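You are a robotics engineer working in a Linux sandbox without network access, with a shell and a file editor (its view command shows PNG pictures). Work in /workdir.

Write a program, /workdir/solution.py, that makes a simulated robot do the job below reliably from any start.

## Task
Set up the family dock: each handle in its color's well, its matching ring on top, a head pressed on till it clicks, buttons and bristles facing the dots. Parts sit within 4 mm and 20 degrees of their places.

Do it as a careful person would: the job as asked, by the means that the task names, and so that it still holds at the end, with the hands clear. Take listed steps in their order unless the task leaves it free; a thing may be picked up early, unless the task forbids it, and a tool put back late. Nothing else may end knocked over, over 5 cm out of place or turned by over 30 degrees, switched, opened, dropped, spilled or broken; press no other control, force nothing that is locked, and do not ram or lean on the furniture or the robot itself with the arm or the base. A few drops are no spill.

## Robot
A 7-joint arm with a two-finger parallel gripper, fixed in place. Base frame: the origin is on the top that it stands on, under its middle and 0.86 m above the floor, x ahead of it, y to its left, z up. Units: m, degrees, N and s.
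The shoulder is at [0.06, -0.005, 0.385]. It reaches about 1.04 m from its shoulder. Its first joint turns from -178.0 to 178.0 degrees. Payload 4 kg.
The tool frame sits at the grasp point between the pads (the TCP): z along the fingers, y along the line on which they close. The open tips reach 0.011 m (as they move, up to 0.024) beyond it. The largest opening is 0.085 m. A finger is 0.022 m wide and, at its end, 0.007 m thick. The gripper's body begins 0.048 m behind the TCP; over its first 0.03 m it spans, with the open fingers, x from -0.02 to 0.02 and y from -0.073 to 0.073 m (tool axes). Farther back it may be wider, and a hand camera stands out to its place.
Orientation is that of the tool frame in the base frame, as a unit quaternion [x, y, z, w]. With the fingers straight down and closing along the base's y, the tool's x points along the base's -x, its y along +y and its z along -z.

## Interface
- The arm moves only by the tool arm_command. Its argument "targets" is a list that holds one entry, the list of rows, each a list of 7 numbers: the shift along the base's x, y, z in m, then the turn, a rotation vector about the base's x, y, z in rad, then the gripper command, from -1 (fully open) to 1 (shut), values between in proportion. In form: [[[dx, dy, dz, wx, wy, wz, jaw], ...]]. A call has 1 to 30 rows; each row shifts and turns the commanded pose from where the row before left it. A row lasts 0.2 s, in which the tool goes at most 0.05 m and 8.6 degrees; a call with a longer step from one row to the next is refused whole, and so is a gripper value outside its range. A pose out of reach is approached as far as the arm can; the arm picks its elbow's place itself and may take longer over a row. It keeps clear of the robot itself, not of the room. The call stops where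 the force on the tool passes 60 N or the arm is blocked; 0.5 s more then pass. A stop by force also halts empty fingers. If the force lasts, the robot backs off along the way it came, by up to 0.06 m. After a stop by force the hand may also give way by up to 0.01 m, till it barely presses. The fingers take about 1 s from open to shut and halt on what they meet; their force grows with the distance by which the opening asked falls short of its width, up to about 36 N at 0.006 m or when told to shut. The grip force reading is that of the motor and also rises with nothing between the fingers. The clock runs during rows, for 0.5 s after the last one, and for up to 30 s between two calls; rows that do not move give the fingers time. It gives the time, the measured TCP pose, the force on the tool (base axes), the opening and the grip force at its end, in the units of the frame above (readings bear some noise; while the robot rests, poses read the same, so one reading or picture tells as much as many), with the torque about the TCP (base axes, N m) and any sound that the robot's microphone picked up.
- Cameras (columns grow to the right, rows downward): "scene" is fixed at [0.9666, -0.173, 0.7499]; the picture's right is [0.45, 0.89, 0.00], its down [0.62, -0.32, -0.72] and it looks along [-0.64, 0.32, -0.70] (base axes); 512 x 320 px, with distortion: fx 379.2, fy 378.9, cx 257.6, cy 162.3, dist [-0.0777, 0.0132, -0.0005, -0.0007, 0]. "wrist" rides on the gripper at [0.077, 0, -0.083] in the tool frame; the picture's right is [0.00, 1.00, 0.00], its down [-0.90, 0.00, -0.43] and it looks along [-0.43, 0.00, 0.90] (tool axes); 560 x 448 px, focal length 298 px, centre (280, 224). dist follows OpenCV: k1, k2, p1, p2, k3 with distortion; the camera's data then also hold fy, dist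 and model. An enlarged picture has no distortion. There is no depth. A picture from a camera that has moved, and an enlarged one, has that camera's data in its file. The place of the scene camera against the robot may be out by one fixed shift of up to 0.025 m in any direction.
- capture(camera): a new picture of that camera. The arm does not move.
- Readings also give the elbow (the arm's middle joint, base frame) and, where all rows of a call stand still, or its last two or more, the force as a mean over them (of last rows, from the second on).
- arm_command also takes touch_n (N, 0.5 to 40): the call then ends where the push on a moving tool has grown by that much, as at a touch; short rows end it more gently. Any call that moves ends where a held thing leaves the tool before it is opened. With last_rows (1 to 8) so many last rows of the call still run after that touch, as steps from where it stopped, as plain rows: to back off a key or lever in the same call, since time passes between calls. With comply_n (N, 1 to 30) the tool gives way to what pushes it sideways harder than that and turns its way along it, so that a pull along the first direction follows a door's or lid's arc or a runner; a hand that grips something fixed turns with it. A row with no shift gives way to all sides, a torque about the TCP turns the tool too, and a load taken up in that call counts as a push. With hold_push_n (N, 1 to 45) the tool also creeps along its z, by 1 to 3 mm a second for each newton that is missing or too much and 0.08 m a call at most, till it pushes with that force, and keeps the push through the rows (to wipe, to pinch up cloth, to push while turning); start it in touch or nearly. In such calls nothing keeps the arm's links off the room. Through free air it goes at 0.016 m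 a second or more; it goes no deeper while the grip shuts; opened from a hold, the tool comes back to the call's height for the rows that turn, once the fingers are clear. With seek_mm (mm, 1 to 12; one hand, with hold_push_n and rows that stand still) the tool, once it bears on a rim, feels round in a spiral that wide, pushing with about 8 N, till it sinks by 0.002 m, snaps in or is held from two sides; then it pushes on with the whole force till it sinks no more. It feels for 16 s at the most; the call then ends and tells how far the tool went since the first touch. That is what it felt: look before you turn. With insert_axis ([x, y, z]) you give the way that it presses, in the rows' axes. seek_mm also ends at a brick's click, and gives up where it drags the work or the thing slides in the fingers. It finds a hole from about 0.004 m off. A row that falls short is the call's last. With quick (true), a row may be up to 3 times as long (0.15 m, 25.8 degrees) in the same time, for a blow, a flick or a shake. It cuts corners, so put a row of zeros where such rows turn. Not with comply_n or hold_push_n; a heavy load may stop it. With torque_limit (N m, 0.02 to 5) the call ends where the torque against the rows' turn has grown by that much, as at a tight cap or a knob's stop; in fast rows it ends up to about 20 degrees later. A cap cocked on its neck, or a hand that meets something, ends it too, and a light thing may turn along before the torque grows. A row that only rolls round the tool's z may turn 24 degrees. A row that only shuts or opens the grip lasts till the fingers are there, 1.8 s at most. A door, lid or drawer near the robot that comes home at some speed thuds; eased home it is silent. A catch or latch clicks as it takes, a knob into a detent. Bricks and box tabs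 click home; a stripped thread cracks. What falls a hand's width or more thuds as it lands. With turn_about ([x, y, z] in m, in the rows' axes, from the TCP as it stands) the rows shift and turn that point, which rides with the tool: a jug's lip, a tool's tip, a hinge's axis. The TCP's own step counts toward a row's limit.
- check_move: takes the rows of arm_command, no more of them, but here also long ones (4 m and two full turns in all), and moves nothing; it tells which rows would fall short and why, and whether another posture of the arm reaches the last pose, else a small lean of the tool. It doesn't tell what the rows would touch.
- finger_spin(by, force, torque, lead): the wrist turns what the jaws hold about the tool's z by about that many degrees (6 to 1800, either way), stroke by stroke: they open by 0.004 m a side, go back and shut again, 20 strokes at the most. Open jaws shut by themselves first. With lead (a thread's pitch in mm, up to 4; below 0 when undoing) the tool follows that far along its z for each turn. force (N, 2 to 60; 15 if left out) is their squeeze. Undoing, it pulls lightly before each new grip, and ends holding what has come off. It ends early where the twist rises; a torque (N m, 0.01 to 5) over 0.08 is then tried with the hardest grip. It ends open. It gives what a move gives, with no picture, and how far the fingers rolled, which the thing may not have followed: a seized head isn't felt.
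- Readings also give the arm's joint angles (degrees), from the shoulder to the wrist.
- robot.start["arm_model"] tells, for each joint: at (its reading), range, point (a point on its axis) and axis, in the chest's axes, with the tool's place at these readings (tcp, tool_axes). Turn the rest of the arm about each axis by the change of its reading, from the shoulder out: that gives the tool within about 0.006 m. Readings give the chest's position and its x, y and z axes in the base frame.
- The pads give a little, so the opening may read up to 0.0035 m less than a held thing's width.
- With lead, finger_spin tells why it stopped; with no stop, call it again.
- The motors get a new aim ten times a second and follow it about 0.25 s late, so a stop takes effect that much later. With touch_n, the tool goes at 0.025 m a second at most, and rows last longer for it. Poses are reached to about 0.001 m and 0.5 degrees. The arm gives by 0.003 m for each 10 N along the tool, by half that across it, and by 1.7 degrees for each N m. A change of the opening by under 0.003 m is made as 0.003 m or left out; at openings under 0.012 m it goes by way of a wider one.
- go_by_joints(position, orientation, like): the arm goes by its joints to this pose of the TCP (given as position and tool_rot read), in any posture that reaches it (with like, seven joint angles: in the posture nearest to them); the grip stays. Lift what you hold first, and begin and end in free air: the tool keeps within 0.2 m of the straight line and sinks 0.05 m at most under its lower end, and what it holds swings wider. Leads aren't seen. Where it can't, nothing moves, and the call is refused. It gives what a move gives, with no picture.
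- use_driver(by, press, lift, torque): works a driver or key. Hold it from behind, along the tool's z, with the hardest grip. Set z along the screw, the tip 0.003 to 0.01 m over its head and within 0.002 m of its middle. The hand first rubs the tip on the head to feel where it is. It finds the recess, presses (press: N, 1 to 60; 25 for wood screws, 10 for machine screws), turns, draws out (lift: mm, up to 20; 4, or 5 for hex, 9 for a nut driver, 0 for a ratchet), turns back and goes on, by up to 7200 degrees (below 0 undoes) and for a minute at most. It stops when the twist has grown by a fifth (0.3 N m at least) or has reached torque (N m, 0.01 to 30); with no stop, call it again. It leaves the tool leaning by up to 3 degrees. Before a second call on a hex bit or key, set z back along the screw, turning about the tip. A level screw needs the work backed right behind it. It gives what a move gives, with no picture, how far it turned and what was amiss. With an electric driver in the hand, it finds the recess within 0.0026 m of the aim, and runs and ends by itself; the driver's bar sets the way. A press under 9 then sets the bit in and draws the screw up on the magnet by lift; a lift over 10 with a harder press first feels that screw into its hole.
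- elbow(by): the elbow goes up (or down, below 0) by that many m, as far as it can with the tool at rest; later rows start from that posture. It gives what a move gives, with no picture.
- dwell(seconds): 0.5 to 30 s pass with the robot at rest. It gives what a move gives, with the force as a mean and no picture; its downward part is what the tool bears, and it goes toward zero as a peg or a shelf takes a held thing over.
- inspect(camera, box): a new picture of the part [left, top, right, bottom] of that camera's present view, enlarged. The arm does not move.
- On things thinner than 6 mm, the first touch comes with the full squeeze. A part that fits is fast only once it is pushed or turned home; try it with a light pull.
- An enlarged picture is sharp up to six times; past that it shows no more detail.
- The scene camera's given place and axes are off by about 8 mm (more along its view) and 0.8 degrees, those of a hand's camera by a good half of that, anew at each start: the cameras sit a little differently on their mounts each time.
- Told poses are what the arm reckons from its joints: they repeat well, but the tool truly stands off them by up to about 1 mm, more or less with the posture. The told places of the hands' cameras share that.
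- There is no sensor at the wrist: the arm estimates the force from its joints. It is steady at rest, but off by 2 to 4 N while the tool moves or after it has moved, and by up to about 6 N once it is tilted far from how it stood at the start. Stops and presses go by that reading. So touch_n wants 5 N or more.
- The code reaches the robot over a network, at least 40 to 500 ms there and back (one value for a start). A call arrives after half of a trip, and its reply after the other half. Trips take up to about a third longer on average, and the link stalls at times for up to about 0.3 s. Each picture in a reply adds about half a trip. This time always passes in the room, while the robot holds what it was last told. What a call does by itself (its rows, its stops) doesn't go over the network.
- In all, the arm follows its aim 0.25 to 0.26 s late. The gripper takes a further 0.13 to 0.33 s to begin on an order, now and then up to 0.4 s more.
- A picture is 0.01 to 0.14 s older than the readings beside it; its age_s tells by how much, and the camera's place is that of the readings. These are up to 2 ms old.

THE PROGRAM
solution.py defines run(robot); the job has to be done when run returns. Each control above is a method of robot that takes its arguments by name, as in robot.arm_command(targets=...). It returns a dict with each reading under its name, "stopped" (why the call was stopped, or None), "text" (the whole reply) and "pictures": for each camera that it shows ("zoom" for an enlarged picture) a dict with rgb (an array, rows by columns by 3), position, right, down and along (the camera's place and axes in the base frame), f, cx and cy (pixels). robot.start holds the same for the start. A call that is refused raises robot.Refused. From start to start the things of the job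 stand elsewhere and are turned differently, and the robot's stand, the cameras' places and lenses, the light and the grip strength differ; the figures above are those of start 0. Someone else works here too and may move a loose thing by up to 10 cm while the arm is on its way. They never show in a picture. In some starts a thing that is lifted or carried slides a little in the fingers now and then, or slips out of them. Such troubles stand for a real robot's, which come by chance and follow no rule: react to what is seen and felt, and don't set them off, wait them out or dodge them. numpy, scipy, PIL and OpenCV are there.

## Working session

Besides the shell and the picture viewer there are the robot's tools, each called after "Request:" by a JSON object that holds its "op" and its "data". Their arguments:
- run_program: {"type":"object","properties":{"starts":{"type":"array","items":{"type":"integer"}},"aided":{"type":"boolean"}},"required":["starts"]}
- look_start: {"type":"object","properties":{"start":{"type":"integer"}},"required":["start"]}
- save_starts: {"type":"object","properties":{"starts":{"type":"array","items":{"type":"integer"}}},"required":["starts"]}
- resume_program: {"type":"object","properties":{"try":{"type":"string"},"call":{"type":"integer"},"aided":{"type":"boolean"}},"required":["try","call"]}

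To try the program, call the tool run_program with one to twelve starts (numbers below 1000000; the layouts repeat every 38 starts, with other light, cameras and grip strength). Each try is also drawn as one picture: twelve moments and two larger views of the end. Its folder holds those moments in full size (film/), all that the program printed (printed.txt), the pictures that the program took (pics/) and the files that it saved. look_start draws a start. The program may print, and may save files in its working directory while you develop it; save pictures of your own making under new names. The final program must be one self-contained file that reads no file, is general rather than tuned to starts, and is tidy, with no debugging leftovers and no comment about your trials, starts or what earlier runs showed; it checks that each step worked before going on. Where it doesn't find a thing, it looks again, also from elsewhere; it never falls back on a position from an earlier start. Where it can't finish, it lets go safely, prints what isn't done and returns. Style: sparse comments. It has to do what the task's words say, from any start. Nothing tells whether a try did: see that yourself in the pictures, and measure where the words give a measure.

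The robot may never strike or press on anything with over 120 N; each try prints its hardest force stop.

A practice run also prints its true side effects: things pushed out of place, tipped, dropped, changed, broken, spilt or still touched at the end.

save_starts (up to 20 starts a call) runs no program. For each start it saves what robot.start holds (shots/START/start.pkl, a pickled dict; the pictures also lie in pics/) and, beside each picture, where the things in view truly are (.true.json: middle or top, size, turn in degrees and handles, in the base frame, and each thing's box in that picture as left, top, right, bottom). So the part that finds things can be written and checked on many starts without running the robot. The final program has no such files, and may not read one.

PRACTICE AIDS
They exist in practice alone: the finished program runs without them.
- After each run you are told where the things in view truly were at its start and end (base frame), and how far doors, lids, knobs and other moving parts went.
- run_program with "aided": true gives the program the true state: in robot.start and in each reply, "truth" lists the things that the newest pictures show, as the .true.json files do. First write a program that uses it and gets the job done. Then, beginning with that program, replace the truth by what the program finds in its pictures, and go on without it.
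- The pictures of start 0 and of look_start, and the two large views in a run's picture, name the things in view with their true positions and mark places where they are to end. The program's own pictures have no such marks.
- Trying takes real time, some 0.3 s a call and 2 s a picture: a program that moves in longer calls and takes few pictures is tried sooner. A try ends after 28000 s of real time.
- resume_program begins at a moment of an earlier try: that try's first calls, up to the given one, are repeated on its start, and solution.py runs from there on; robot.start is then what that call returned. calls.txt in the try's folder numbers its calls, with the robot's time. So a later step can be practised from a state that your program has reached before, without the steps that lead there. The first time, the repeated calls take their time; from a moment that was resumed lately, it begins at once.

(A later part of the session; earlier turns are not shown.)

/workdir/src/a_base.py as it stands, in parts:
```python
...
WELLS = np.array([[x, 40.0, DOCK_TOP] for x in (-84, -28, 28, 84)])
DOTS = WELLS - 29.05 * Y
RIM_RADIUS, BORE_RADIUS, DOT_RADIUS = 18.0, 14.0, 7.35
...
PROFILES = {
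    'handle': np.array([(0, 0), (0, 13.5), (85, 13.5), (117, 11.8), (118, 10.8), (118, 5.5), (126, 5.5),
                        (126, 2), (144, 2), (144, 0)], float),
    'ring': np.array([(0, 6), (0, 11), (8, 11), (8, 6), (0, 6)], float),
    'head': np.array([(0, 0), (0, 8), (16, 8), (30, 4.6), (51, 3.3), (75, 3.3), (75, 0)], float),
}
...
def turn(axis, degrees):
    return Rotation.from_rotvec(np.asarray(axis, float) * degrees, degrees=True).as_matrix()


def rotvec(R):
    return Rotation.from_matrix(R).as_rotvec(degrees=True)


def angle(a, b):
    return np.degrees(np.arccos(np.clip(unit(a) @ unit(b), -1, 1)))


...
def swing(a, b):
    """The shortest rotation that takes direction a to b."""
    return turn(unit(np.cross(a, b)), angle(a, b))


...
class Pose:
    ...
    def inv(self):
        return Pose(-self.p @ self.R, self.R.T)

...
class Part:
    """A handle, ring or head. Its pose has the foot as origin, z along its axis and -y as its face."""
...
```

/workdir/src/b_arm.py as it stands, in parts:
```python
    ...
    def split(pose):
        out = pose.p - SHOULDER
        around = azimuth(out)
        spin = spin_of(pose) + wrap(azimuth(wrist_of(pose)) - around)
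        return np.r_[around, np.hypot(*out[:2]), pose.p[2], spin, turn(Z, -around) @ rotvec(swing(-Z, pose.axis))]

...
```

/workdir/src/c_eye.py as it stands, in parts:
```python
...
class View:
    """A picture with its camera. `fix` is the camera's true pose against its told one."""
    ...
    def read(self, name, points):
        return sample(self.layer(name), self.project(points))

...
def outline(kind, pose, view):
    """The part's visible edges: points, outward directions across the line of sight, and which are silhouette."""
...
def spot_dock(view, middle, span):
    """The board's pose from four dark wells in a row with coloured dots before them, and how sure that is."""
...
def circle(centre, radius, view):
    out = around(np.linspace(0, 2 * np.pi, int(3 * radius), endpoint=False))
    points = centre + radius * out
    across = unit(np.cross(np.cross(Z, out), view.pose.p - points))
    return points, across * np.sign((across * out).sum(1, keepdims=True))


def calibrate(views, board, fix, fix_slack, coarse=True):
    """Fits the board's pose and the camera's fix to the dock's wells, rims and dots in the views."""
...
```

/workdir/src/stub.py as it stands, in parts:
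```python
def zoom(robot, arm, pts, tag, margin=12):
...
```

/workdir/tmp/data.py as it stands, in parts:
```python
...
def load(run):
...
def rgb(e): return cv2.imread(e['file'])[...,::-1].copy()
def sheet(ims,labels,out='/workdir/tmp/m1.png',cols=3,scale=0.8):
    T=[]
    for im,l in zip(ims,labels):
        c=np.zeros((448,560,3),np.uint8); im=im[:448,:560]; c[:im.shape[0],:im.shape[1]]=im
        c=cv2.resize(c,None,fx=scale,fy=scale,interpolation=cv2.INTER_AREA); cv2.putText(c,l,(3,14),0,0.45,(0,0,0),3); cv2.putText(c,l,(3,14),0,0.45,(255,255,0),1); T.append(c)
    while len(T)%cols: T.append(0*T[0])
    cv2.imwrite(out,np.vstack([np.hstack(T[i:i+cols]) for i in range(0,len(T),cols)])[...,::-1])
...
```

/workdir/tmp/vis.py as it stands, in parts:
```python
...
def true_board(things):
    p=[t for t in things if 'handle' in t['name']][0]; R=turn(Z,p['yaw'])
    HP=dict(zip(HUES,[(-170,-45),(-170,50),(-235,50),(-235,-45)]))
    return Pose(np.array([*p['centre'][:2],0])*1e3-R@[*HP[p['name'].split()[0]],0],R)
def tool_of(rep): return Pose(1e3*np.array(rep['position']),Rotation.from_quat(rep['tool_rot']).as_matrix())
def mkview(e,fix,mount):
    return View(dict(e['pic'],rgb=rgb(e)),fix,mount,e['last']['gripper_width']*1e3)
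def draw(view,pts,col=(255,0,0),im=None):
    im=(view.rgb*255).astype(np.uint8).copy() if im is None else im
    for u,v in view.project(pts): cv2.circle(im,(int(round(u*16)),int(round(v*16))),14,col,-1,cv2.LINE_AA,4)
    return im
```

```bash
cd /workdir && cat src/spy.py src/stub.py
```

```text
import pickle, time
np.set_printoptions(suppress=True, precision=1, linewidth=200)
LOG = []
TAG = ['']
class Spy:
    def __init__(s, robot):
        s.r = robot; s.start = robot.start; s.Refused = robot.Refused; s.n = 0; s.truth = {}; s.last = robot.start; s.fresh=[]
        s.note('start', {}, robot.start)
    def note(s, name, kw, rep):
        d = {k: v for k, v in rep.items() if k not in ('pictures', 'text')}
        d['pics'] = {c: {k: v for k, v in p.items() if k != 'rgb'} for c, p in rep.get('pictures', {}).items()}
        LOG.append((s.n, name, TAG[0], kw, d))
        if 'position' in rep: s.last = rep
        if rep.get('pictures') and 'truth' in rep: s.fresh = rep['truth']
        if rep.get('stopped') or rep.get('heard'): say('   #', s.n, name, rep.get('stopped'), rep.get('heard', ''), rep.get('wrist_force'))
    def __getattr__(s, name):
        def call(**kw):
            s.n += 1
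            rep = getattr(s.r, name)(**kw)
            s.note(name, kw, rep)
            return rep
        return call
TEXT = []
def say(*a):
    TEXT.append(' '.join(str(x) for x in a))
def dump():
    pickle.dump(LOG, open('log.pkl', 'wb')); open('log.txt', 'w').write('\n'.join(TEXT) + '\n')
def zoom(robot, arm, pts, tag, margin=12):
    TAG[0] = tag
    cam = arm.pose @ Pose([77.8, 0, -82.5], np.c_[[0, 1, 0], [-0.9027, 0, -0.4302], [-0.4302, 0, 0.9027]])
    d = cam.inv() @ np.array(pts); uv = d[:, :2] / d[:, 2:] * 298.5 + [280, 224]
    m = margin * 298.5 / d[:, 2].min() + 18
    lo, hi = uv.min(0) - m, uv.max(0) + m
    k = np.clip(((hi - lo) / [560, 448]).max(), 1 / 6, 1); half = k * np.array([280, 224])
    c = np.clip((lo + hi) / 2, half, [560, 448] - half)
    return robot.inspect(camera='wrist', box=[int(round(v)) for v in (*(c - half), *(c + half))])

def ends(part, pose=None):
    return (pose or part.pose) @ np.array([[0, 0, 0], [0, 0, part.length]])

def true_pose(job, part, near=None):
    name = {'handle': part.colour + ' brush', 'ring': part.colour + ' marker', 'head': 'brush head'}[part.kind]
    ts = [t for t in job.robot.fresh if name in t['name']]
    if not ts: return None
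    near = part.centre if near is None else near
    t = min(ts, key=lambda t: np.linalg.norm(np.array(t['centre']) * 1e3 - near))
    c = np.array(t['centre']) * 1e3; b = job.board.inv() @ c; a = Z
    R = turn(Z, t['yaw'])
    if part.kind == 'ring':
        if t['tilt'] == 90: a = turn(Z, t['yaw']) @ X
        elif 20 < t['tilt'] < 160:
            o = np.sign(b[1]) * Y if abs(b[1]) > 100 else np.sign(b[0]) * X
            a = job.board.R @ (o * np.sin(np.radians(t['tilt'])) + Z * abs(np.cos(np.radians(t['tilt']))))
        R = swing(Z, a) @ job.board.R
    part.t = t
    return Pose(c - part.length / 2 * a - (R @ [0, -2, 0] if part.kind == 'head' else 0), R)

class Job:
    def __init__(s, robot):
        s.robot = robot; s.arm = Arm(robot); s.parts = []
    def level(s, hang=25):
        return max([160] + [ends(p)[:, 2].max() for p in s.parts]) + hang + 22
    def seat(s, kind, i): return s.board @ Pose([*WELLS[i][:2], SEATS[kind]])
    def room(s, *without): return Room(s.board, [p for p in s.parts if p not in without])
    def viewpoint(s, cam_xy, h, yaw, pitch):
        R = s.board.R @ downward(yaw, pitch)
        return within_reach(Pose(s.board @ np.array([*cam_xy, h]) - R @ [77.8, 0, -82.5], R))
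    def rep(s, tag, part):
        p = true_pose(s, part, s.arm.pose.p)
        if p is None: say(tag, part, 'unseen'); return
        t = part.t; c = np.array(t['centre']) * 1e3
        say(tag, s.robot.n, part, 'hand', s.arm.pose.inv() @ c, 'brd', s.board.inv() @ c, 'tilt', t['tilt'], 'yaw', round(wrap(t['yaw'] - azimuth(s.board.R[:, 0]))), 'w', round(s.arm.width, 1), 'q', s.arm.joints[[2, 4, 5, 6]].round())
    def pick(s, part, there, endings):
        arm = s.arm
        for attempt in range(3):
            plan = plan_grasp(part, s.board, s.room(part), there, endings)
            if not plan: raise Trouble(f'no plan {part}')
            _, tool, opening, shut = plan
            arm.opening = opening
            arm.travel(within_reach(tool + 75 * Z), s.level())
            zoom(s.robot, arm, ends(part), f'hover {part}')
            p = true_pose(s, part)
            if p is None or np.linalg.norm(p.p - part.pose.p) > 30 :
                TAG[0] = 'again'; s.robot.capture(camera='wrist'); p = true_pose(s, part)
            if p is None: raise Trouble(f'lost {part}')
            d = np.linalg.norm(p.p - part.pose.p)
            if d > 3:
                print('MOVED', part, s.board.inv() @ part.centre, s.board.inv() @ p.p); say('MOVED', part, s.board.inv() @ part.centre, s.board.inv() @ p.p, part.t); part.pose = p; continue
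            tool = tool + (p.p - part.pose.p); part.pose = part.pose + (p.p - part.pose.p)
            break
        s.rep('hover', part)
        arm.settle_at(tool + (50 if part.kind != 'ring' else 20) * Z)
        stop = arm.move(arm.aim + (tool.p[2] - arm.aim.p[2]) * Z, step=10, touch_n=10)
        arm.grip(0)
        hold = arm.pose.inv() @ part.pose
        say('grasp', part, 'miss', arm.pose.p - tool.p, 'w', arm.width, 'F', arm.force, 'cost', plan[0])
        if abs(arm.width - shut) > 3.5:
            arm.grip(opening); arm.move(arm.aim + 60 * Z); raise Trouble(f'width {part}')
        stop = arm.move(arm.aim + 32 * Z, step=16)
        if stop: raise Trouble(f'lift {part} {stop}')
        return hold, opening, shut
    def put(s, part, i):
        arm = s.arm
        below = [p for p in s.parts if p.seated and p.well == i]
        there = s.room(part, *below); seat = s.seat(part.kind, i)
        hold, opening, shut = s.pick(part, there, lambda h: seatings(part, h, seat))
        _, tool = best_of(seatings(part, hold, seat), there, opening, shut)
        if tool is None: raise Trouble('no seating')
        entry = {'handle': 22, 'ring': 26, 'head': 18}[part.kind]
        s.parts.remove(part)
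        try:
            arm.travel(tool + (entry + 45) * Z, s.level(arm.pose.p[2] - ends(part, arm.pose @ hold)[:, 2].min() + 4))
        finally:
            s.parts.append(part)
        zoom(s.robot, arm, ends(part, arm.pose @ hold) if part.kind != 'head' else arm.pose @ hold @ np.array([[0, 0, 0], [0, 0, 58]]), f'held {part}', 10)
        s.rep('held', part)
        p = true_pose(s, part, arm.pose.p)
        dxy = (p.p - (arm.pose @ hold).p) * [1, 1, 0] if p is not None else 0 * Z
        if np.linalg.norm(dxy) > 2.2 and part.kind != 'head': tool = tool + -dxy; say('SLID', dxy)
        zoom(s.robot, arm, [seat.p + 22 * Z, seat.p + (0 if part.kind == 'handle' else -20) * Z], f'target {part}', 22)
        h = below and true_pose(s, [p for p in below if p.kind == 'handle'][0])
        if h and np.linalg.norm((h.p - seat.p)[:2]) > 1.2: say('handle off', h.p - seat.p); tool = tool + (h.p - seat.p) * [1, 1, 0]
        arm.settle_at(tool + (entry + 4) * Z)
        if part.kind == 'head':
            f0 = arm.force.copy(); tr = []
            arm.move(arm.aim + -9 * Z, step=3, touch_n=6)
            say('entry', arm.pose.p - tool.p, arm.force)
            if arm.pose.p[2] - tool.p[2] > 15.5:
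                r = s.robot.arm_command(targets=[arm._rows([arm.aim] * 3)], hold_push_n=9, seek_mm=4, insert_axis=[0, 0, -1]); arm._read(r); arm.aim = arm.pose
                say('seek', arm.pose.p - tool.p, r['text'].replace('\n', ' | ')); print('SEEK', round(arm.pose.p[2] - tool.p[2]))
                tool = Pose([*arm.pose.p[:2], tool.p[2]], tool.R)
            for k in range(25):
                miss = (tool.p - arm.pose.p) * [1, 1, 0]
                arm.move(arm.aim + (-3 * Z + (miss if np.linalg.norm(miss) > 0.7 else 0)))
                tr.append(f'{arm.pose.p[2] - tool.p[2]:.1f}:{arm.force[2] - f0[2]:.0f}')
                if 'snap' in arm.heard or arm.force[2] > 44 or arm.pose.p[2] < tool.p[2] - 8: break
            say('press', *tr, arm.heard, 'F', arm.force, 'off', arm.pose.p - tool.p)
            if 'snap' not in arm.heard: print('NOSNAP', i)
            arm.move(Pose([*tool.p[:2], arm.pose.p[2] + 1], tool.R))
        else:
            arm.move(arm.aim + -(entry + 12) * Z, step=5, touch_n=8)
            say('seat', part, arm.pose.p - tool.p, arm.force)
            if arm.pose.p[2] - tool.p[2] > 2:
                arm.move(arm.aim + -(arm.pose.p[2] - tool.p[2] + 5) * Z, step=3, touch_n=10); say('seat2', arm.pose.p - tool.p, arm.force)
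        arm.grip(opening)
        arm.follow(line(arm.aim, arm.aim + 80 * Z) + [arm.aim + 80 * Z])
        part.pose = seat; part.seated = True; part.well = i
        zoom(s.robot, arm, [seat.p + part.length * Z, seat.p + (22 if part.kind == 'handle' else -20) * Z], f'placed {part}', 16)
        s.rep('placed', part)
    def stage(s, part):
        arm = s.arm
        spots = [s.board @ np.array([x, -155, 0.]) for x in (0, 60, -60, 120, -120)]
        spot = next(q for q in spots if all(np.linalg.norm((p.centre - q)[:2]) > 50 for p in s.parts))
        there = s.room(part)
        hold, opening, shut = s.pick(part, there, lambda h: layings(h, spot))
        _, tool = best_of(layings(hold, spot), there, opening, shut)
        arm.travel(tool + 20 * Z, s.level(35))
        zoom(s.robot, arm, ends(part, arm.pose @ hold), f'held2 {part}')
        arm.move(tool, step=5, touch_n=8); arm.grip(opening)
        arm.move(arm.aim + -35 * arm.aim.axis, step=15)
        part.pose = Pose(spot, s.board.R)
        zoom(s.robot, arm, ends(part), f'laid {part}', 40)
        s.rep('laid', part); part.pose = true_pose(s, part) or part.pose
    def attempt(s, f, part, *a):
        try: f(part, *a)
        except Trouble as e:
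            print('TROUBLE', part, str(e)[:70]); say('TROUBLE', part, e, 'at', s.board.inv() @ s.arm.pose.p, 'w', s.arm.width)
            TAG[0] = 'trouble'; s.robot.capture(camera='wrist'); s.rep('after', part)
            s.robot.capture(camera='scene'); s.rep('after', part)
            if s.arm.opening == 0 and s.arm.width > 5: raise
            s.arm.opening = 40; s.arm.move(within_reach(s.arm.aim + 30 * Z))
            p = true_pose(s, part)
            if p is not None and (part.kind == 'ring' or part.t['tilt'] < 5) and p.p[2] < 40: part.pose = p; return 'again'
            return 'lost'
    def run(s):
        arm = s.arm
        t = [t for t in s.robot.start['truth'] if 'handle' in t['name']][0]
        HP = dict(zip(HUES, [(-170, -45), (-170, 50), (-235, 50), (-235, -45)]))
        R = turn(Z, t['yaw']); s.board = Pose(np.array([*t['centre'][:2], 0]) * 1e3 - R @ [*HP[t['name'].split()[0]], 0], R)
        arm.opening = 60
        mid = s.board @ WELLS.mean(0)
        first = True; rings = {}
        def collect():
            for c in HUES:
                p = Part('ring', c, Pose(mid)); q = true_pose(s, p)
                if q is not None: p.pose = q; rings[c] = p
        for x in (-170, 0, 190):
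            goal = s.viewpoint((x, -50), 420, -90, 10)
            if first: arm.move(within_reach(arm.aim + max(0, 300 - arm.aim.p[2]) * Z)); arm.unwind(goal); first = False
            arm.travel(goal, 220); TAG[0] = 'survey'; s.robot.capture(camera='wrist'); collect()
        for yaw, pitch, dist in ((-90, 0, 280), (-25, 15, 330), (50, 0, 280), (130, 10, 330), (-90, -10, 340)):
            R = s.board.R @ downward(yaw, pitch)
            goal = Pose(mid - R @ ([77.8, 0, -82.5] + dist * np.array([-0.4302, 0, 0.9027])), R)
            arm.travel(within_reach(goal), 200); zoom(s.robot, arm, s.board @ np.r_[WELLS, DOTS], 'cal', 20); collect()
        s.parts = [Part('handle', c, s.board @ Pose([*HP[c], 12])) for c in HUES]
        s.parts += [Part('head', 'white', s.board @ Pose([*xy, 12])) for xy in [(170, -65.5), (235, -65.5), (170, 78.5), (235, 78.5)]]
        s.parts += list(rings.values())
        if len(rings) < 4: print('rings', len(rings))
        handles = s.parts[:4]; heads = s.parts[4:8]
        spot = s.board @ np.array([0, -155, 0.])
        for p in rings.values():
            docked = Room(s.board, [q for q in s.parts if q is not p and q.kind != 'handle'] + [Part('handle', '', s.seat('handle', i)) for i in range(4)])
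            late = plan_grasp(p, s.board, docked, docked, lambda h: layings(h, spot))
            if late and late[0] < 15: continue
            now = plan_grasp(p, s.board, s.room(p), docked, lambda h: layings(h, spot))
            if now and (not late or now[0] < late[0] - 8): s.attempt(s.stage, p)
        for i in (0, 1, 2, 3):
            for _ in range(3):
                if s.attempt(s.put, handles[i], i) != 'again': break
        for i, c in enumerate(HUES):
            p = rings.get(c)
            for _ in range(4):
                if not p or not handles[i].seated: break
                if p.tilt > 15: s.attempt(s.stage, p); continue
                if s.attempt(s.put, p, i) != 'again': break
        for i in (3, 2, 1, 0):
            if not handles[i].seated: continue
            seat = s.seat('head', i); below = [p for p in s.parts if p.seated and p.well == i]
            cost = lambda p: (plan_grasp(p, s.board, s.room(p), s.room(p, *below), lambda h: seatings(p, h, seat)) or [1e9])[0]
            p = min(heads, key=cost); heads.remove(p)
            for _ in range(3):
                if s.attempt(s.put, p, i) != 'again': break
        arm.travel(s.viewpoint((0, -150), 400, -90, 0), s.level()); zoom(s.robot, arm, [mid + 180 * Z, *(s.board @ WELLS)], 'end', 30)

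def run(robot):
    spy = Spy(robot)
    try: Job(spy).run()
    finally: dump()
```

```bash
cd /workdir && cat tmp/data.py tmp/vis.py tmp/lg.py tmp/tplan.py tmp/t3.py
```

```text
import pickle,glob,numpy as np,cv2,os
def load(run):
    L=pickle.load(open(run+'/log.pkl','rb'))
    files=sorted(glob.glob(run+'/pics/*.png'),key=lambda f:(int(os.path.basename(f).split('_')[0]),f))
    out=[];k=0;last=None
    for n,name,tag,kw,d in L:
        if 'position' in d: last=d
        for cam in sorted(d['pics']):
            assert files[k].endswith(cam+'.png'),(files[k],cam)
            out.append(dict(n=n,tag=tag,cam=cam,src=kw.get('camera',cam),file=files[k],pic=d['pics'][cam],last=last,truth=d.get('truth',[]))); k+=1
    return out
def rgb(e): return cv2.imread(e['file'])[...,::-1].copy()
def sheet(ims,labels,out='/workdir/tmp/m1.png',cols=3,scale=0.8):
    T=[]
    for im,l in zip(ims,labels):
        c=np.zeros((448,560,3),np.uint8); im=im[:448,:560]; c[:im.shape[0],:im.shape[1]]=im
        c=cv2.resize(c,None,fx=scale,fy=scale,interpolation=cv2.INTER_AREA); cv2.putText(c,l,(3,14),0,0.45,(0,0,0),3); cv2.putText(c,l,(3,14),0,0.45,(255,255,0),1); T.append(c)
    while len(T)%cols: T.append(0*T[0])
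    cv2.imwrite(out,np.vstack([np.hstack(T[i:i+cols]) for i in range(0,len(T),cols)])[...,::-1])
if __name__=='__main__':
    import sys
    D=load(sys.argv[1]); ns=sys.argv[4:]
    E=[e for e in D if str(e['n']) in ns or any(not s.isdigit() and s in e['tag'] for s in ns)]
    sheet([rgb(e) for e in E],[f"{e['n']} {e['tag']}" for e in E],cols=int(sys.argv[2]),scale=float(sys.argv[3]))
import sys,json,time,pickle,glob
sys.path.insert(0,'/workdir/tmp')
from data import *
import os
for n in ('a_base','b_arm','c_eye','d_plan'):
    exec(compile(open(f'/workdir/src/{n}.py').read(),n,'exec'))
np.set_printoptions(suppress=True,precision=2,linewidth=200)
I=Pose([0,0,0])
def true_board(things):
    p=[t for t in things if 'handle' in t['name']][0]; R=turn(Z,p['yaw'])
    HP=dict(zip(HUES,[(-170,-45),(-170,50),(-235,50),(-235,-45)]))
    return Pose(np.array([*p['centre'][:2],0])*1e3-R@[*HP[p['name'].split()[0]],0],R)
def tool_of(rep): return Pose(1e3*np.array(rep['position']),Rotation.from_quat(rep['tool_rot']).as_matrix())
def mkview(e,fix,mount):
    return View(dict(e['pic'],rgb=rgb(e)),fix,mount,e['last']['gripper_width']*1e3)
def draw(view,pts,col=(255,0,0),im=None):
    im=(view.rgb*255).astype(np.uint8).copy() if im is None else im
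    for u,v in view.project(pts): cv2.circle(im,(int(round(u*16)),int(round(v*16))),14,col,-1,cv2.LINE_AA,4)
    return im
import pickle,sys,numpy as np
L=pickle.load(open(sys.argv[1]+'/log.pkl','rb'))
a,b=int(sys.argv[2]),int(sys.argv[3])
for n,name,tag,kw,d in L:
    if a<=n<=b:
        if 'position' in d: print(n,name,len(kw.get('targets',[[]])[0]),{k:v for k,v in kw.items() if k not in('targets','position','orientation','like')},(np.array(d['position'])*1e3).round(1),'F',d['wrist_force'],'w',round(d['gripper_width']*1e3,1),'q',np.round(d['joint angles']).astype(int),d['stopped'],{k:d[k] for k in d if k not in L[0][4] and k not in ('mean force',"joints allow a turn about the tool's z of")})
        else: print(n,name,tag,{k:v for k,v in d.items() if k not in('pics','truth','stopped')})
import sys,json,time,re
src=''.join(open(f'/workdir/src/{n}.py').read() for n in ('a_base','b_arm','d_plan')); exec(src)
np.set_printoptions(suppress=True,precision=1)
def layout(s):
    L={}
    for c in ('scene','wrist'):
        for t in json.load(open(f'/workdir/shots/{s}/pics/000_{c}.true.json'))['things']:
            if 'yaw' in t and t['name'] not in L: L[t['name']]=t
    p=L['pink brush handle']; R=turn(Z,p['yaw']); B=Pose(np.array([*p['centre'][:2],0])*1e3-R@[-170,-45,0],R)
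    parts=[Part('handle',c,B@Pose([*xy,12])) for c,xy in zip(HUES,[(-170,-45),(-170,50),(-235,50),(-235,-45)])]
    parts+=[Part('head','white',B@Pose([*xy,12])) for xy in [(170,-67.5),(235,-67.5),(170,76.5),(235,76.5)]]
    for c in HUES:
        t=L.get(c+' marker ring')
        if not t: continue
        b=B.inv()@(np.array(t['centre'])*1e3); a=Z
        if t['tilt']==90: a=turn(Z,10)@X
        elif t['tilt'] not in (0,180):
            o=np.sign(b[1])*Y if abs(b[1])>100 else np.sign(b[0])*X
            a=o*np.sin(np.radians(t['tilt']))+Z*np.cos(np.radians(t['tilt']))
        parts.append(Part('ring',c,B@Pose(b-4*a,swing(Z,a))))
    return B,parts
def desc(B,part,g):
    if g is None: return 'NONE'
    t=B.inv()@g[1]; h=g[1].inv()@part.centre
    return f"c{g[0]:.0f} yaw{azimuth(t.R[:,0]):.0f} lean{angle(t.axis,-Z):.0f} x{h[0]:.0f} w{g[3]:.0f}"
if __name__=='__main__':
  print(len(hand_points(30,20)))
  for s in map(int,sys.argv[1:]):
    B,parts=layout(s); t0=time.time()
    seat=lambda p,i: B@Pose([*WELLS[i][:2],SEATS[p.kind]])
    idx={c:i for i,c in enumerate(HUES)}
    oth=lambda p:[q for q in parts if q is not p]
    spot=B@np.array([0,-155,0.])
    early={p:plan_grasp(p,B,Room(B,oth(p)),Room(B,oth(p)),lambda h:layings(h,spot)) for p in parts[8:]}
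    out=[]
    for p in parts[:4]:
        r=Room(B,oth(p)); g=plan_grasp(p,B,r,r,lambda h:seatings(p,h,seat(p,idx[p.colour]))); out.append(desc(B,p,g)); p.pose=seat(p,idx[p.colour])
    print(s,'handles',[o for o in out if not o.startswith('c1 ')])
    for p in parts[8:]:
        r=Room(B,oth(p)); r2=Room(B,[q for q in oth(p) if q is not parts[idx[p.colour]]]); g=plan_grasp(p,B,r,r2,lambda h:seatings(p,h,seat(p,idx[p.colour]))) if p.tilt<15 else None
        if g and g[0]<8: continue
        g2=plan_grasp(p,B,r,r,lambda h:layings(h,spot))
        print('   ',p,B.inv()@p.centre,round(p.tilt),'| direct',desc(B,p,g),'| late',desc(B,p,g2),'| early',desc(B,p,early[p]))
    parts=parts[:8]; out=[]
    left=parts[4:]
    for i in (3,2,1,0):
        gs=[(plan_grasp(p,B,Room(B,oth(p)),Room(B,[q for q in oth(p) if q is not parts[i]]),lambda h:seatings(p,h,seat(p,i))),p) for p in left]
        g,p=min(gs,key=lambda t:t[0][0] if t[0] else 1e9); left.remove(p)
        out.append(desc(B,p,g)); p.pose=seat(p,i)
    print('    heads',[o for o in out if not o.startswith('c1 ')],round(time.time()-t0,1))
exec(open('/workdir/tmp/vis.py').read())
for s in range(40):
    d=pickle.load(open(f'shots/{s}/start.pkl','rb'))
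    B=true_board(json.load(open(f'shots/{s}/pics/000_scene.true.json'))['things'])
    t0=time.time(); out=[]
    for c in ('scene','wrist'):
        v=View(d['pictures'][c],I); b,sc=spot_dock(v,np.array([60,0,0]),850)
        out.append(f"{c} {sc:.2f} "+('' if b is None else f"{B.inv()@(b@WELLS.mean(0))-WELLS.mean(0)} {wrap(azimuth(b.R[:,0])-azimuth(B.R[:,0])):.0f}"))
    print(s,*out,round(time.time()-t0,1))
```

```bash
cd /workdir && ls runs runs/013_start9 && python3 - <<'E'
import sys; sys.path.insert(0,'tmp')
from data import *
D=load('runs/013_start9')
for e in D: print(e['n'],e['tag'],e['cam'],round(e['pic']['f']),len(e['truth']),end=' | ')
print()
print(D[2]['pic']); print(D[5]['pic']); print(D[2]['truth'][:3]); print(D[0]['pic'])
E
python3 tmp/data.py runs/013_start9 4 0.7 survey cal
```

```text
runs:
002_start1
004_start0
005_start0
006_start0
007_start0
008_start0
009_start0
010_start13
010_start21
010_start23
010_start24
010_start25
010_start27
010_start3
010_start33
010_start35
010_start36
010_start7
010_start8
011_start0
012_start12
012_start2
013_start0
013_start12
013_start15
013_start22
013_start26
013_start29
013_start31
013_start9

runs/013_start9:
calls.txt
film
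film.png
log.pkl
log.txt
pics
printed.txt
solution.py
0  scene 304 16 | 0  wrist 298 16 | 5 survey wrist 298 16 | 8 survey wrist 298 16 | 11 survey wrist 298 16 | 14 cal zoom 625 16 | 17 cal zoom 600 16 | 20 cal zoom 652 16 | 23 cal zoom 719 16 | 27 cal zoom 730 16 | 30 hover pink handle zoom 801 16 | 37 held pink handle zoom 429 16 | 38 target pink handle zoom 1393 16 | 44 placed pink handle zoom 800 16 | 47 hover blue handle zoom 806 16 | 54 held blue handle zoom 433 16 | 55 target blue handle zoom 1393 16 | 61 placed blue handle zoom 808 16 | 64 hover green handle zoom 801 16 | 73 held green handle zoom 431 16 | 74 target green handle zoom 1393 16 | 80 placed green handle zoom 791 16 | 83 hover purple handle zoom 810 16 | 92 held purple handle zoom 436 16 | 93 target purple handle zoom 1393 16 | 99 placed purple handle zoom 792 16 | 104 hover pink ring zoom 1778 16 | 110 trouble wrist 298 16 | 111 trouble scene 304 16 | 117 hover pink ring zoom 1778 16 | 125 trouble wrist 298 16 | 126 trouble scene 304 16 | 132 hover pink ring zoom 1798 16 | 140 trouble wrist 298 16 | 141 trouble scene 304 16 | 147 hover pink ring zoom 1783 16 | 154 trouble wrist 298 16 | 155 trouble scene 304 16 | 159 hover blue ring zoom 1798 16 | 168 held blue ring zoom 1470 16 | 169 target blue ring zoom 1078 16 | 174 placed blue ring zoom 1454 16 | 177 hover green ring zoom 1693 16 | 184 held green ring zoom 1405 16 | 185 target green ring zoom 983 16 | 190 placed green ring zoom 1337 16 | 193 hover purple ring zoom 1706 16 | 202 held purple ring zoom 1393 16 | 203 target purple ring zoom 969 16 | 210 placed purple ring zoom 1337 16 | 213 hover white head zoom 874 16 | 220 held white head zoom 589 16 | 221 target white head zoom 961 16 | 237 placed white head zoom 781 16 | 240 hover white head zoom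 880 16 | 249 held white head zoom 597 16 | 250 target white head zoom 976 16 | 268 placed white head zoom 787 16 | 271 hover white head zoom 892 16 | 279 held white head zoom 600 16 | 280 target white head zoom 976 16 | 293 placed white head zoom 804 16 | 296 hover white head zoom 1070 16 | 303 held white head zoom 730 16 | 304 target white head zoom 1078 16 | 319 placed white head zoom 955 16 | 322 end zoom 625 16 | 
{'position': array([0.1157, 0.3211, 0.42  ]), 'right': array([-0.7078, -0.7064, -0.006 ]), 'down': array([-0.6823,  0.6814,  0.265 ]), 'along': array([-0.1831,  0.1916, -0.9643]), 'f': 298.5, 'cx': 280.0, 'cy': 224.0, 'age_s': 0.051}
{'position': array([0.2574, 0.4198, 0.2971]), 'right': array([-0.7084, -0.7058, -0.0042]), 'down': array([-0.6398,  0.6396,  0.4263]), 'along': array([-0.2982,  0.3047, -0.9046]), 'f': 624.9, 'cx': 279.0, 'cy': 253.3, 'age_s': 0.05}
[{'name': 'pink brush handle', 'centre': [0.113, 0.325, 0.084], 'size': [0.027, 0.027, 0.144], 'yaw': 45.0, 'tilt': 0, 'foot_top_z': [0.012, 0.156]}, {'name': 'pink marker ring', 'centre': [0.123, 0.244, 0.01], 'size': [0.022, 0.022, 0.008], 'yaw': 55.0, 'tilt': 90, 'foot_top_z': [-0.004, 0.025]}, {'name': 'blue brush handle', 'centre': [0.046, 0.392, 0.084], 'size': [0.027, 0.027, 0.144], 'yaw': 45.0, 'tilt': 0, 'foot_top_z': [0.012, 0.156]}]
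{'position': array([0.6765, 0.6331, 0.8091]), 'right': array([-0.3935,  0.9193,  0.    ]), 'down': array([ 0.7282,  0.3117, -0.6104]), 'along': array([-0.5612, -0.2402, -0.7921]), 'f': 303.5, 'cx': 257.6, 'cy': 162.3, 'fy': 303.4, 'dist': array([-0.0777,  0.0132, -0.0005, -0.0007,  0.    ]), 'model': 'radial', 'age_s': 0.03}
```

View /workdir/tmp/m1.png

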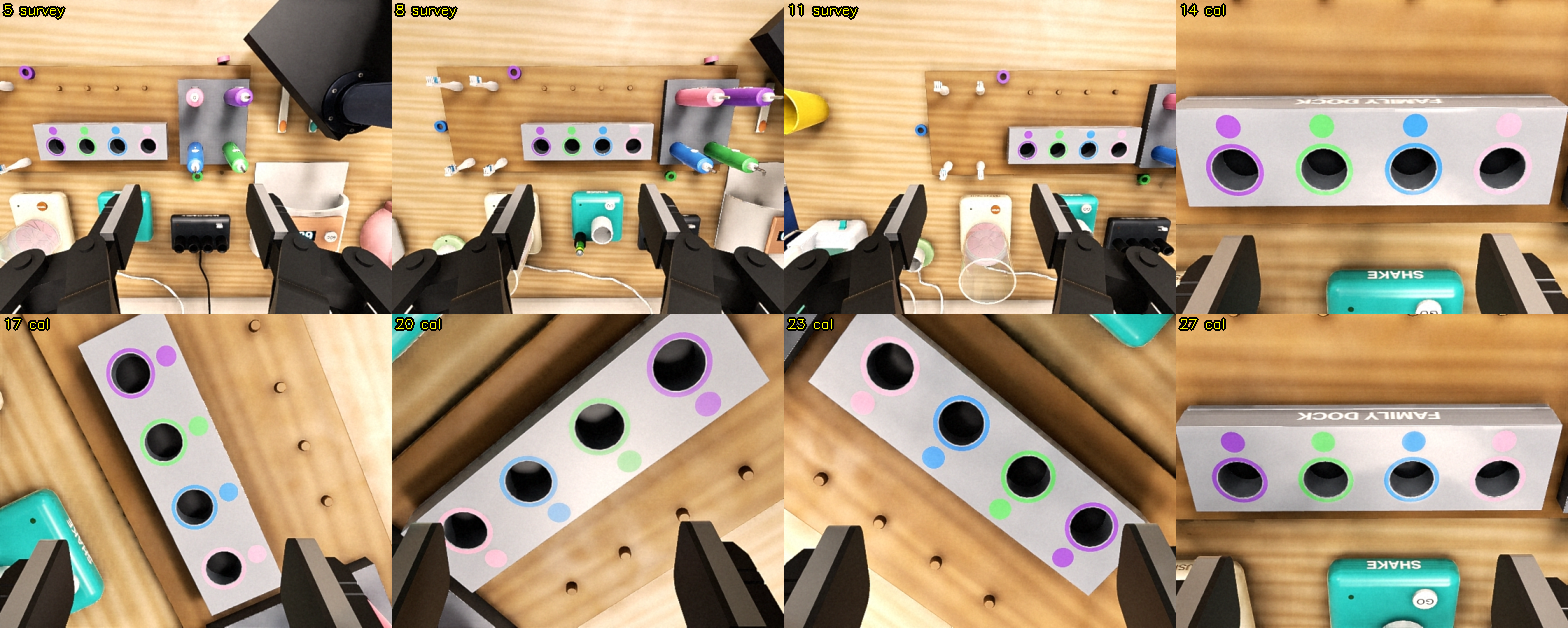

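```bash
cd /workdir && cat > tmp/t4.py <<'E'
exec(open('/workdir/tmp/vis.py').read())
RUNS=['runs/012_start2']+[f'runs/013_start{s}' for s in (0,9,12,15,22,26,31)]
def mount_of(D):
    e=[e for e in D if e['cam']=='wrist'][0]
    return tool_of(e['last']).inv()@View(dict(e['pic'],rgb=rgb(e)),I).told
def cal(run,verbose=False):
    D=load(run); mount=mount_of(D); B=true_board(D[0]['truth'])
    sv=[mkview(e,I,mount) for e in D if e['tag']=='survey']
    b,sc=spot_dock(sv[1],B@WELLS.mean(0),200)
    vs=[mkview(e,I,mount) for e in D if e['tag']=='cal']
    t0=time.time()
    b,fix,q,(step,res,w)=calibrate(vs,b,I,np.r_[6,6,6,.6,.6,.6])
    if verbose:
        print(run,'q',round(q,2),'brd',(B.inv()@b)@WELLS.mean(0)-WELLS.mean(0),'yaw',rotvec((B.inv()@b).R)[2].round(2),'fix',fix.p,rotvec(fix.R),'rad',step[-2:],'rms',np.sqrt(np.average(res**2,weights=w)).round(2),round(time.time()-t0,1))
    return D,mount,b,fix,vs
if __name__=='__main__':
  ims=[]
  for run in RUNS:
    D,mount,b,fix,vs=cal(run,True)
    v=vs[RUNS.index(run)%5]
    ims.append(draw(v,np.vstack([circle(b@c,r,v)[0][::3] for c,r in [(w,RIM_RADIUS) for w in WELLS]+[(d,DOT_RADIUS) for d in DOTS]])))
  sheet(ims,RUNS,cols=3,scale=0.9)
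E
python3 tmp/t4.py
```

```text
runs/012_start2 q 1.0 brd [ 0.28 -0.44  0.51] yaw 0.22 fix [-1.7  -0.3   6.66] [0.48 0.26 0.4 ] rad [0.02 0.07] rms 0.07 0.4
runs/013_start0 q 0.99 brd [-0.04  0.44 -0.78] yaw 0.09 fix [-1.85 -1.34 -7.41] [-0.23 -0.02 -0.22] rad [-0.01  0.03] rms 0.12 0.3
runs/013_start9 q 0.99 brd [ 0.53 -0.06  0.16] yaw -0.08 fix [1.08 2.69 5.39] [-0.55  0.08  0.39] rad [0.   0.05] rms 0.12 0.4
runs/013_start12 q 0.97 brd [ 0.09 -0.39  0.4 ] yaw 0.13 fix [-0.84 -0.04 -2.  ] [-0.11  0.3  -0.32] rad [-0.01 -0.01] rms 0.16 0.4
runs/013_start15 q 0.99 brd [ 0.05 -0.28  1.08] yaw -0.09 fix [ 1.66 -1.44 -6.25] [-0.12 -0.02  0.3 ] rad [-0.02  0.01] rms 0.13 0.4
runs/013_start22 q 0.96 brd [ 0.85  0.16 -0.12] yaw 0.02 fix [ 2.41 -3.32 -2.03] [-0.53  0.37  0.28] rad [-0.01  0.  ] rms 0.15 0.4
runs/013_start26 q 0.99 brd [-0.61  0.66  0.13] yaw -0.27 fix [-0.4  -0.6   4.41] [0.02 0.24 0.08] rad [-0.03  0.01] rms 0.15 0.4
runs/013_start31 q 1.0 brd [0.01 0.42 0.13] yaw -0.15 fix [ 3.32 -1.84  3.66] [-0.77 -0.35  0.58] rad [0.02 0.05] rms 0.08 0.3
```

View /workdir/tmp/m1.png

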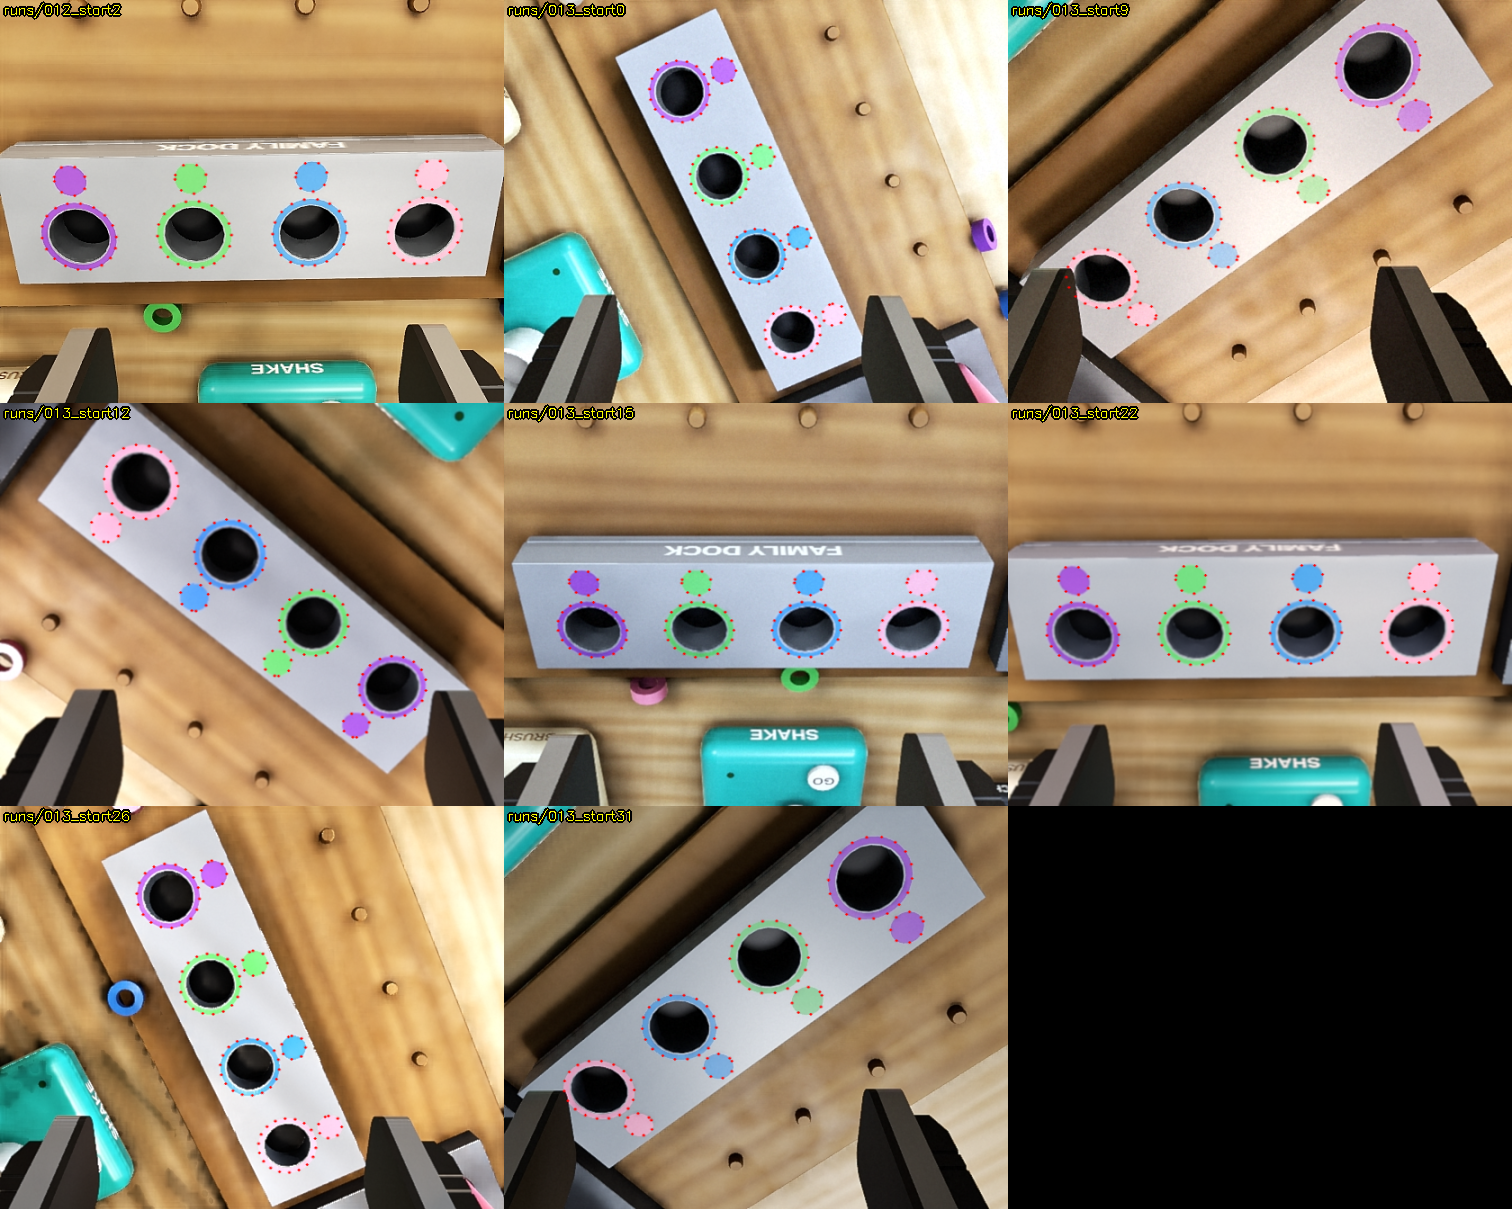

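```bash
cd /workdir && cat > tmp/t5.py <<'E'
exec(open('/workdir/tmp/t4.py').read().split("if __name__")[0])
def true_pose(truth, B, kind, colour, near):
    name = {'handle': colour + ' brush', 'ring': colour + ' marker', 'head': 'brush head'}[kind]
    ts = [t for t in truth if name in t['name']]
    if not ts: return None,None
    t = min(ts, key=lambda t: np.linalg.norm(np.array(t['centre']) * 1e3 - near))
    c = np.array(t['centre']) * 1e3; b = B.inv() @ c; a = Z
    R = turn(Z, t['yaw']); L=PROFILES[kind][:,0].max()
    if kind == 'ring':
        if t['tilt'] == 90: a = turn(Z, t['yaw']) @ X
        elif 20 < t['tilt'] < 160:
            o = np.sign(b[1]) * Y if abs(b[1]) > 100 else np.sign(b[0]) * X
            a = B.R @ (o * np.sin(np.radians(t['tilt'])) + Z * abs(np.cos(np.radians(t['tilt']))))
        R = swing(Z, a) @ B.R
    return Pose(c - L / 2 * a - (R @ [0, -2, 0] if kind == 'head' else 0), R),t
if __name__=='__main__':
  ims=[];labs=[]
  for run in sys.argv[3:]:
    D,mount,B,fix,vs=cal(run)
    for e in D:
        w=e['tag'].split()
        if len(w)==3 and w[0] in sys.argv[1].split(',') and w[2]==sys.argv[2]:
            v=mkview(e,fix,mount); tp,t=true_pose(e['truth'],B,w[2],w[1],v.tool.p)
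            if tp is None: continue
            part=Part(w[2],w[1],tp)
            t0=time.time()
            p,q=fit(part,tp,v,np.r_[3,3,0.3,3,3,1e-3],3.0)
            pts=outline(part.kind,p,v)[0]
            ims.append(draw(v,pts[::2])); 
            c=part.length/2*Z
            labs.append(f"{e['n']} {e['tag']} q{q:.2f} {(p@c-tp@c)@v.tool.R}")
            print(labs[-1],'tilt',round(angle(p.axis,Z),1),t['tilt'],round(time.time()-t0,2))
  sheet(ims[:12],labs[:12],cols=4,scale=0.9)
E
python3 tmp/t5.py hover,held,placed handle runs/013_start9
```

```text
30 hover pink handle q0.51 [-0.86 -0.05  0.05] tilt 1.6 0 0.07
37 held pink handle q0.48 [-0.36  1.21 -0.1 ] tilt 1.5 0 0.07
44 placed pink handle q0.78 [0.64 0.6  0.01] tilt 0.3 0 0.06
47 hover blue handle q0.72 [-0.65 -0.36  0.05] tilt 1.3 0 0.06
54 held blue handle q0.50 [-0.25  0.68 -0.12] tilt 0.9 0 0.06
61 placed blue handle q0.80 [ 0.61 -0.21  0.05] tilt 0.2 0 0.06
64 hover green handle q0.74 [-0.52 -0.35  0.05] tilt 1.5 0 0.06
73 held green handle q0.42 [0.17 0.46 0.07] tilt 1.8 1 0.06
80 placed green handle q0.80 [ 0.25 -0.15  0.04] tilt 0.1 0 0.07
83 hover purple handle q0.68 [-0.12 -0.17  0.02] tilt 1.4 0 0.06
92 held purple handle q0.39 [ 0.45  0.66 -0.07] tilt 0.4 0 0.06
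99 placed purple handle q0.63 [ 0.22  0.51 -0.01] tilt 0.4 0 0.06
```

View /workdir/tmp/m1.png

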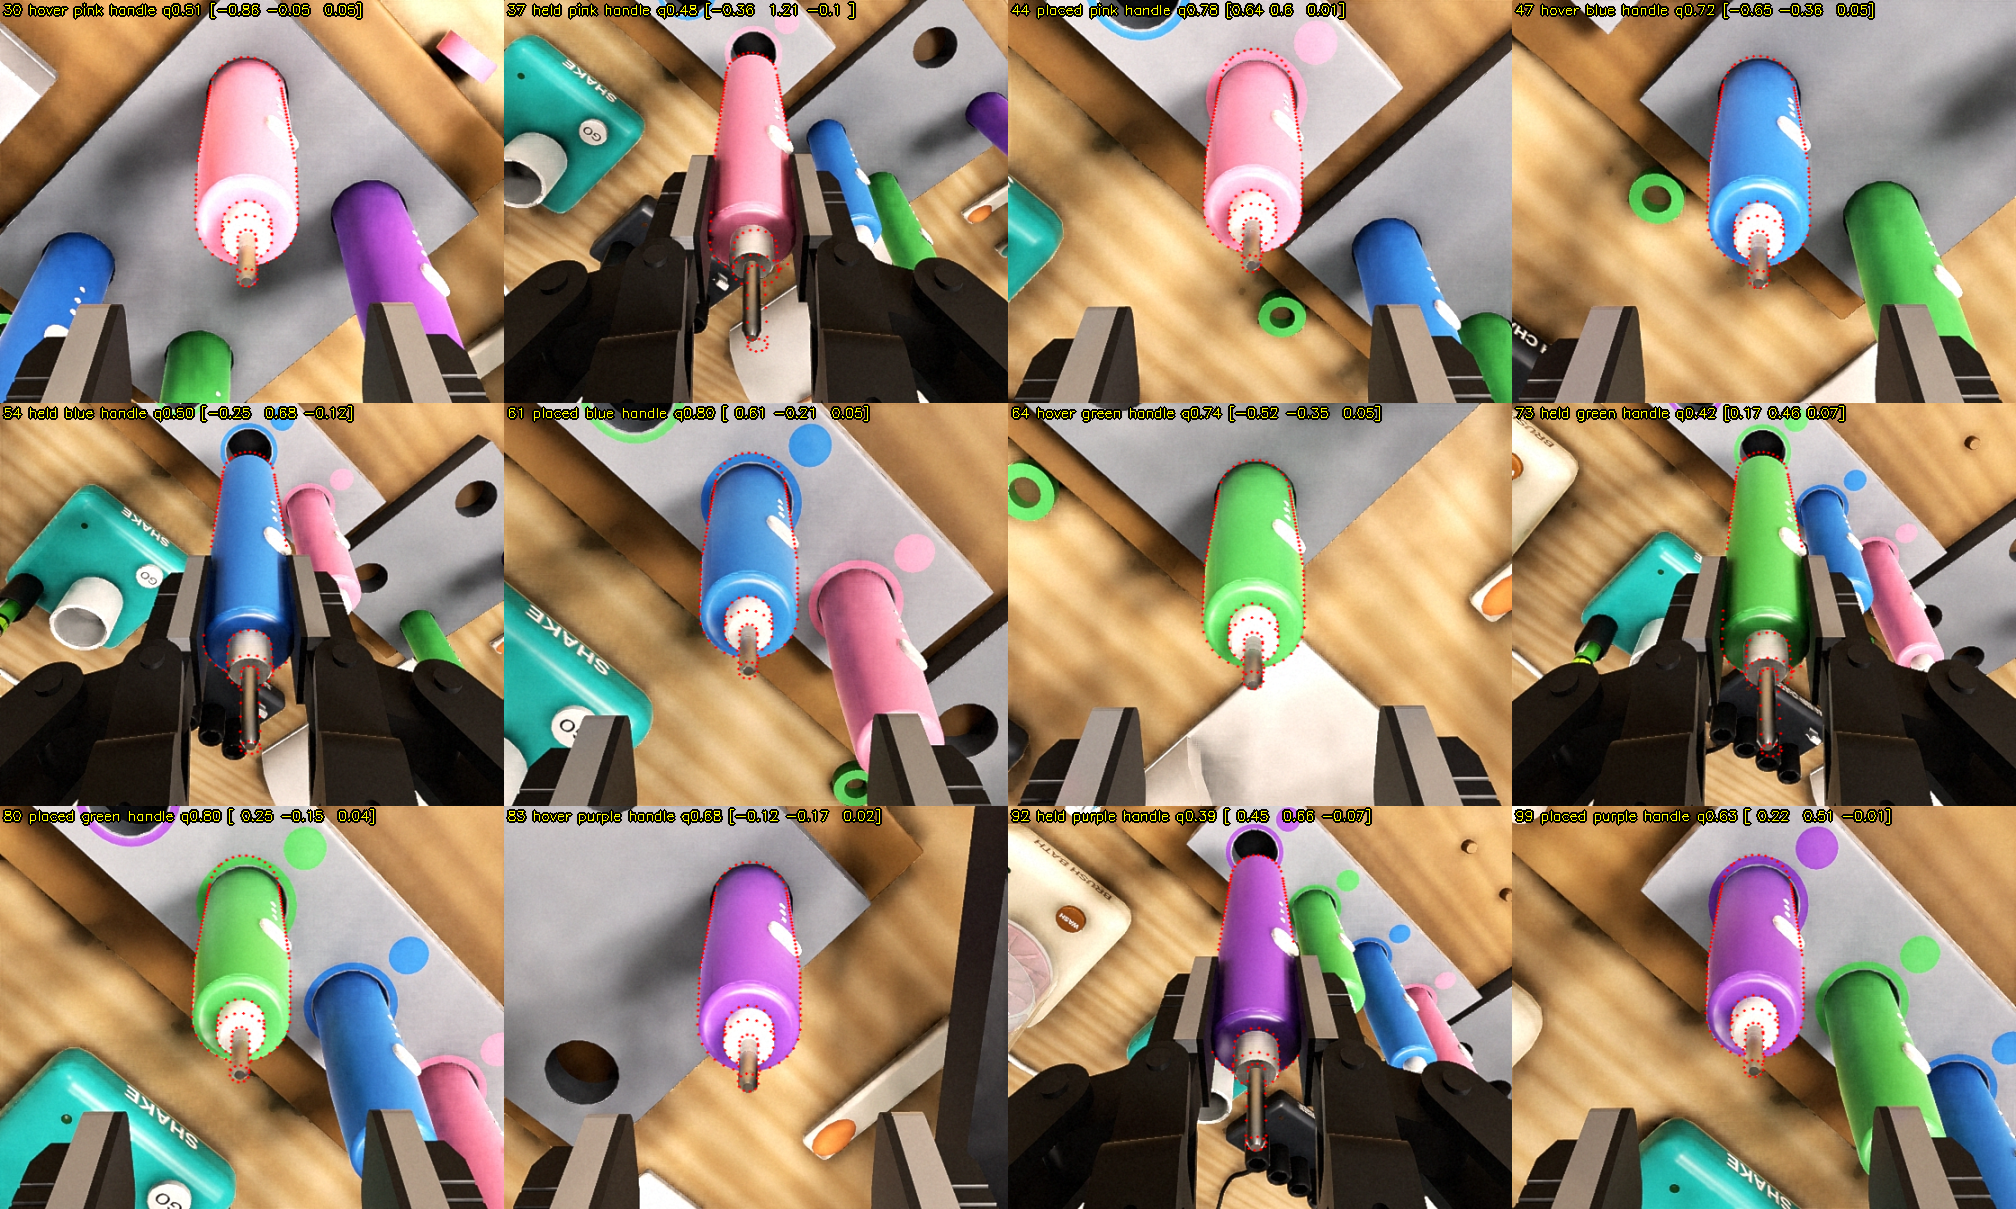

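```bash
cd /workdir && ls runs/005_start0/pics | head -60 && python3 - <<'E'
import sys,glob; sys.path.insert(0,'tmp')
from data import *
F=sorted(glob.glob('runs/005_start0/pics/*zoom.png'))
sheet([cv2.imread(f)[...,::-1] for f in F],[f[-12:] for f in F],cols=5,scale=0.6)
E
```

```text
000_scene.json
000_scene.png
000_wrist.json
000_wrist.png
005_wrist.json
005_wrist.png
006_zoom.json
006_zoom.png
007_zoom.json
007_zoom.png
008_zoom.json
008_zoom.png
010_wrist.json
010_wrist.png
011_zoom.json
011_zoom.png
012_zoom.json
012_zoom.png
015_wrist.json
015_wrist.png
016_zoom.json
016_zoom.png
017_zoom.json
017_zoom.png
018_zoom.json
018_zoom.png
023_wrist.json
023_wrist.png
024_zoom.json
024_zoom.png
025_zoom.json
025_zoom.png
026_zoom.json
026_zoom.png
030_wrist.json
030_wrist.png
031_zoom.json
031_zoom.png
033_wrist.json
033_wrist.png
034_zoom.json
034_zoom.png
037_wrist.json
037_wrist.png
038_zoom.json
038_zoom.png
039_zoom.json
039_zoom.png
040_scene.json
040_scene.png
```

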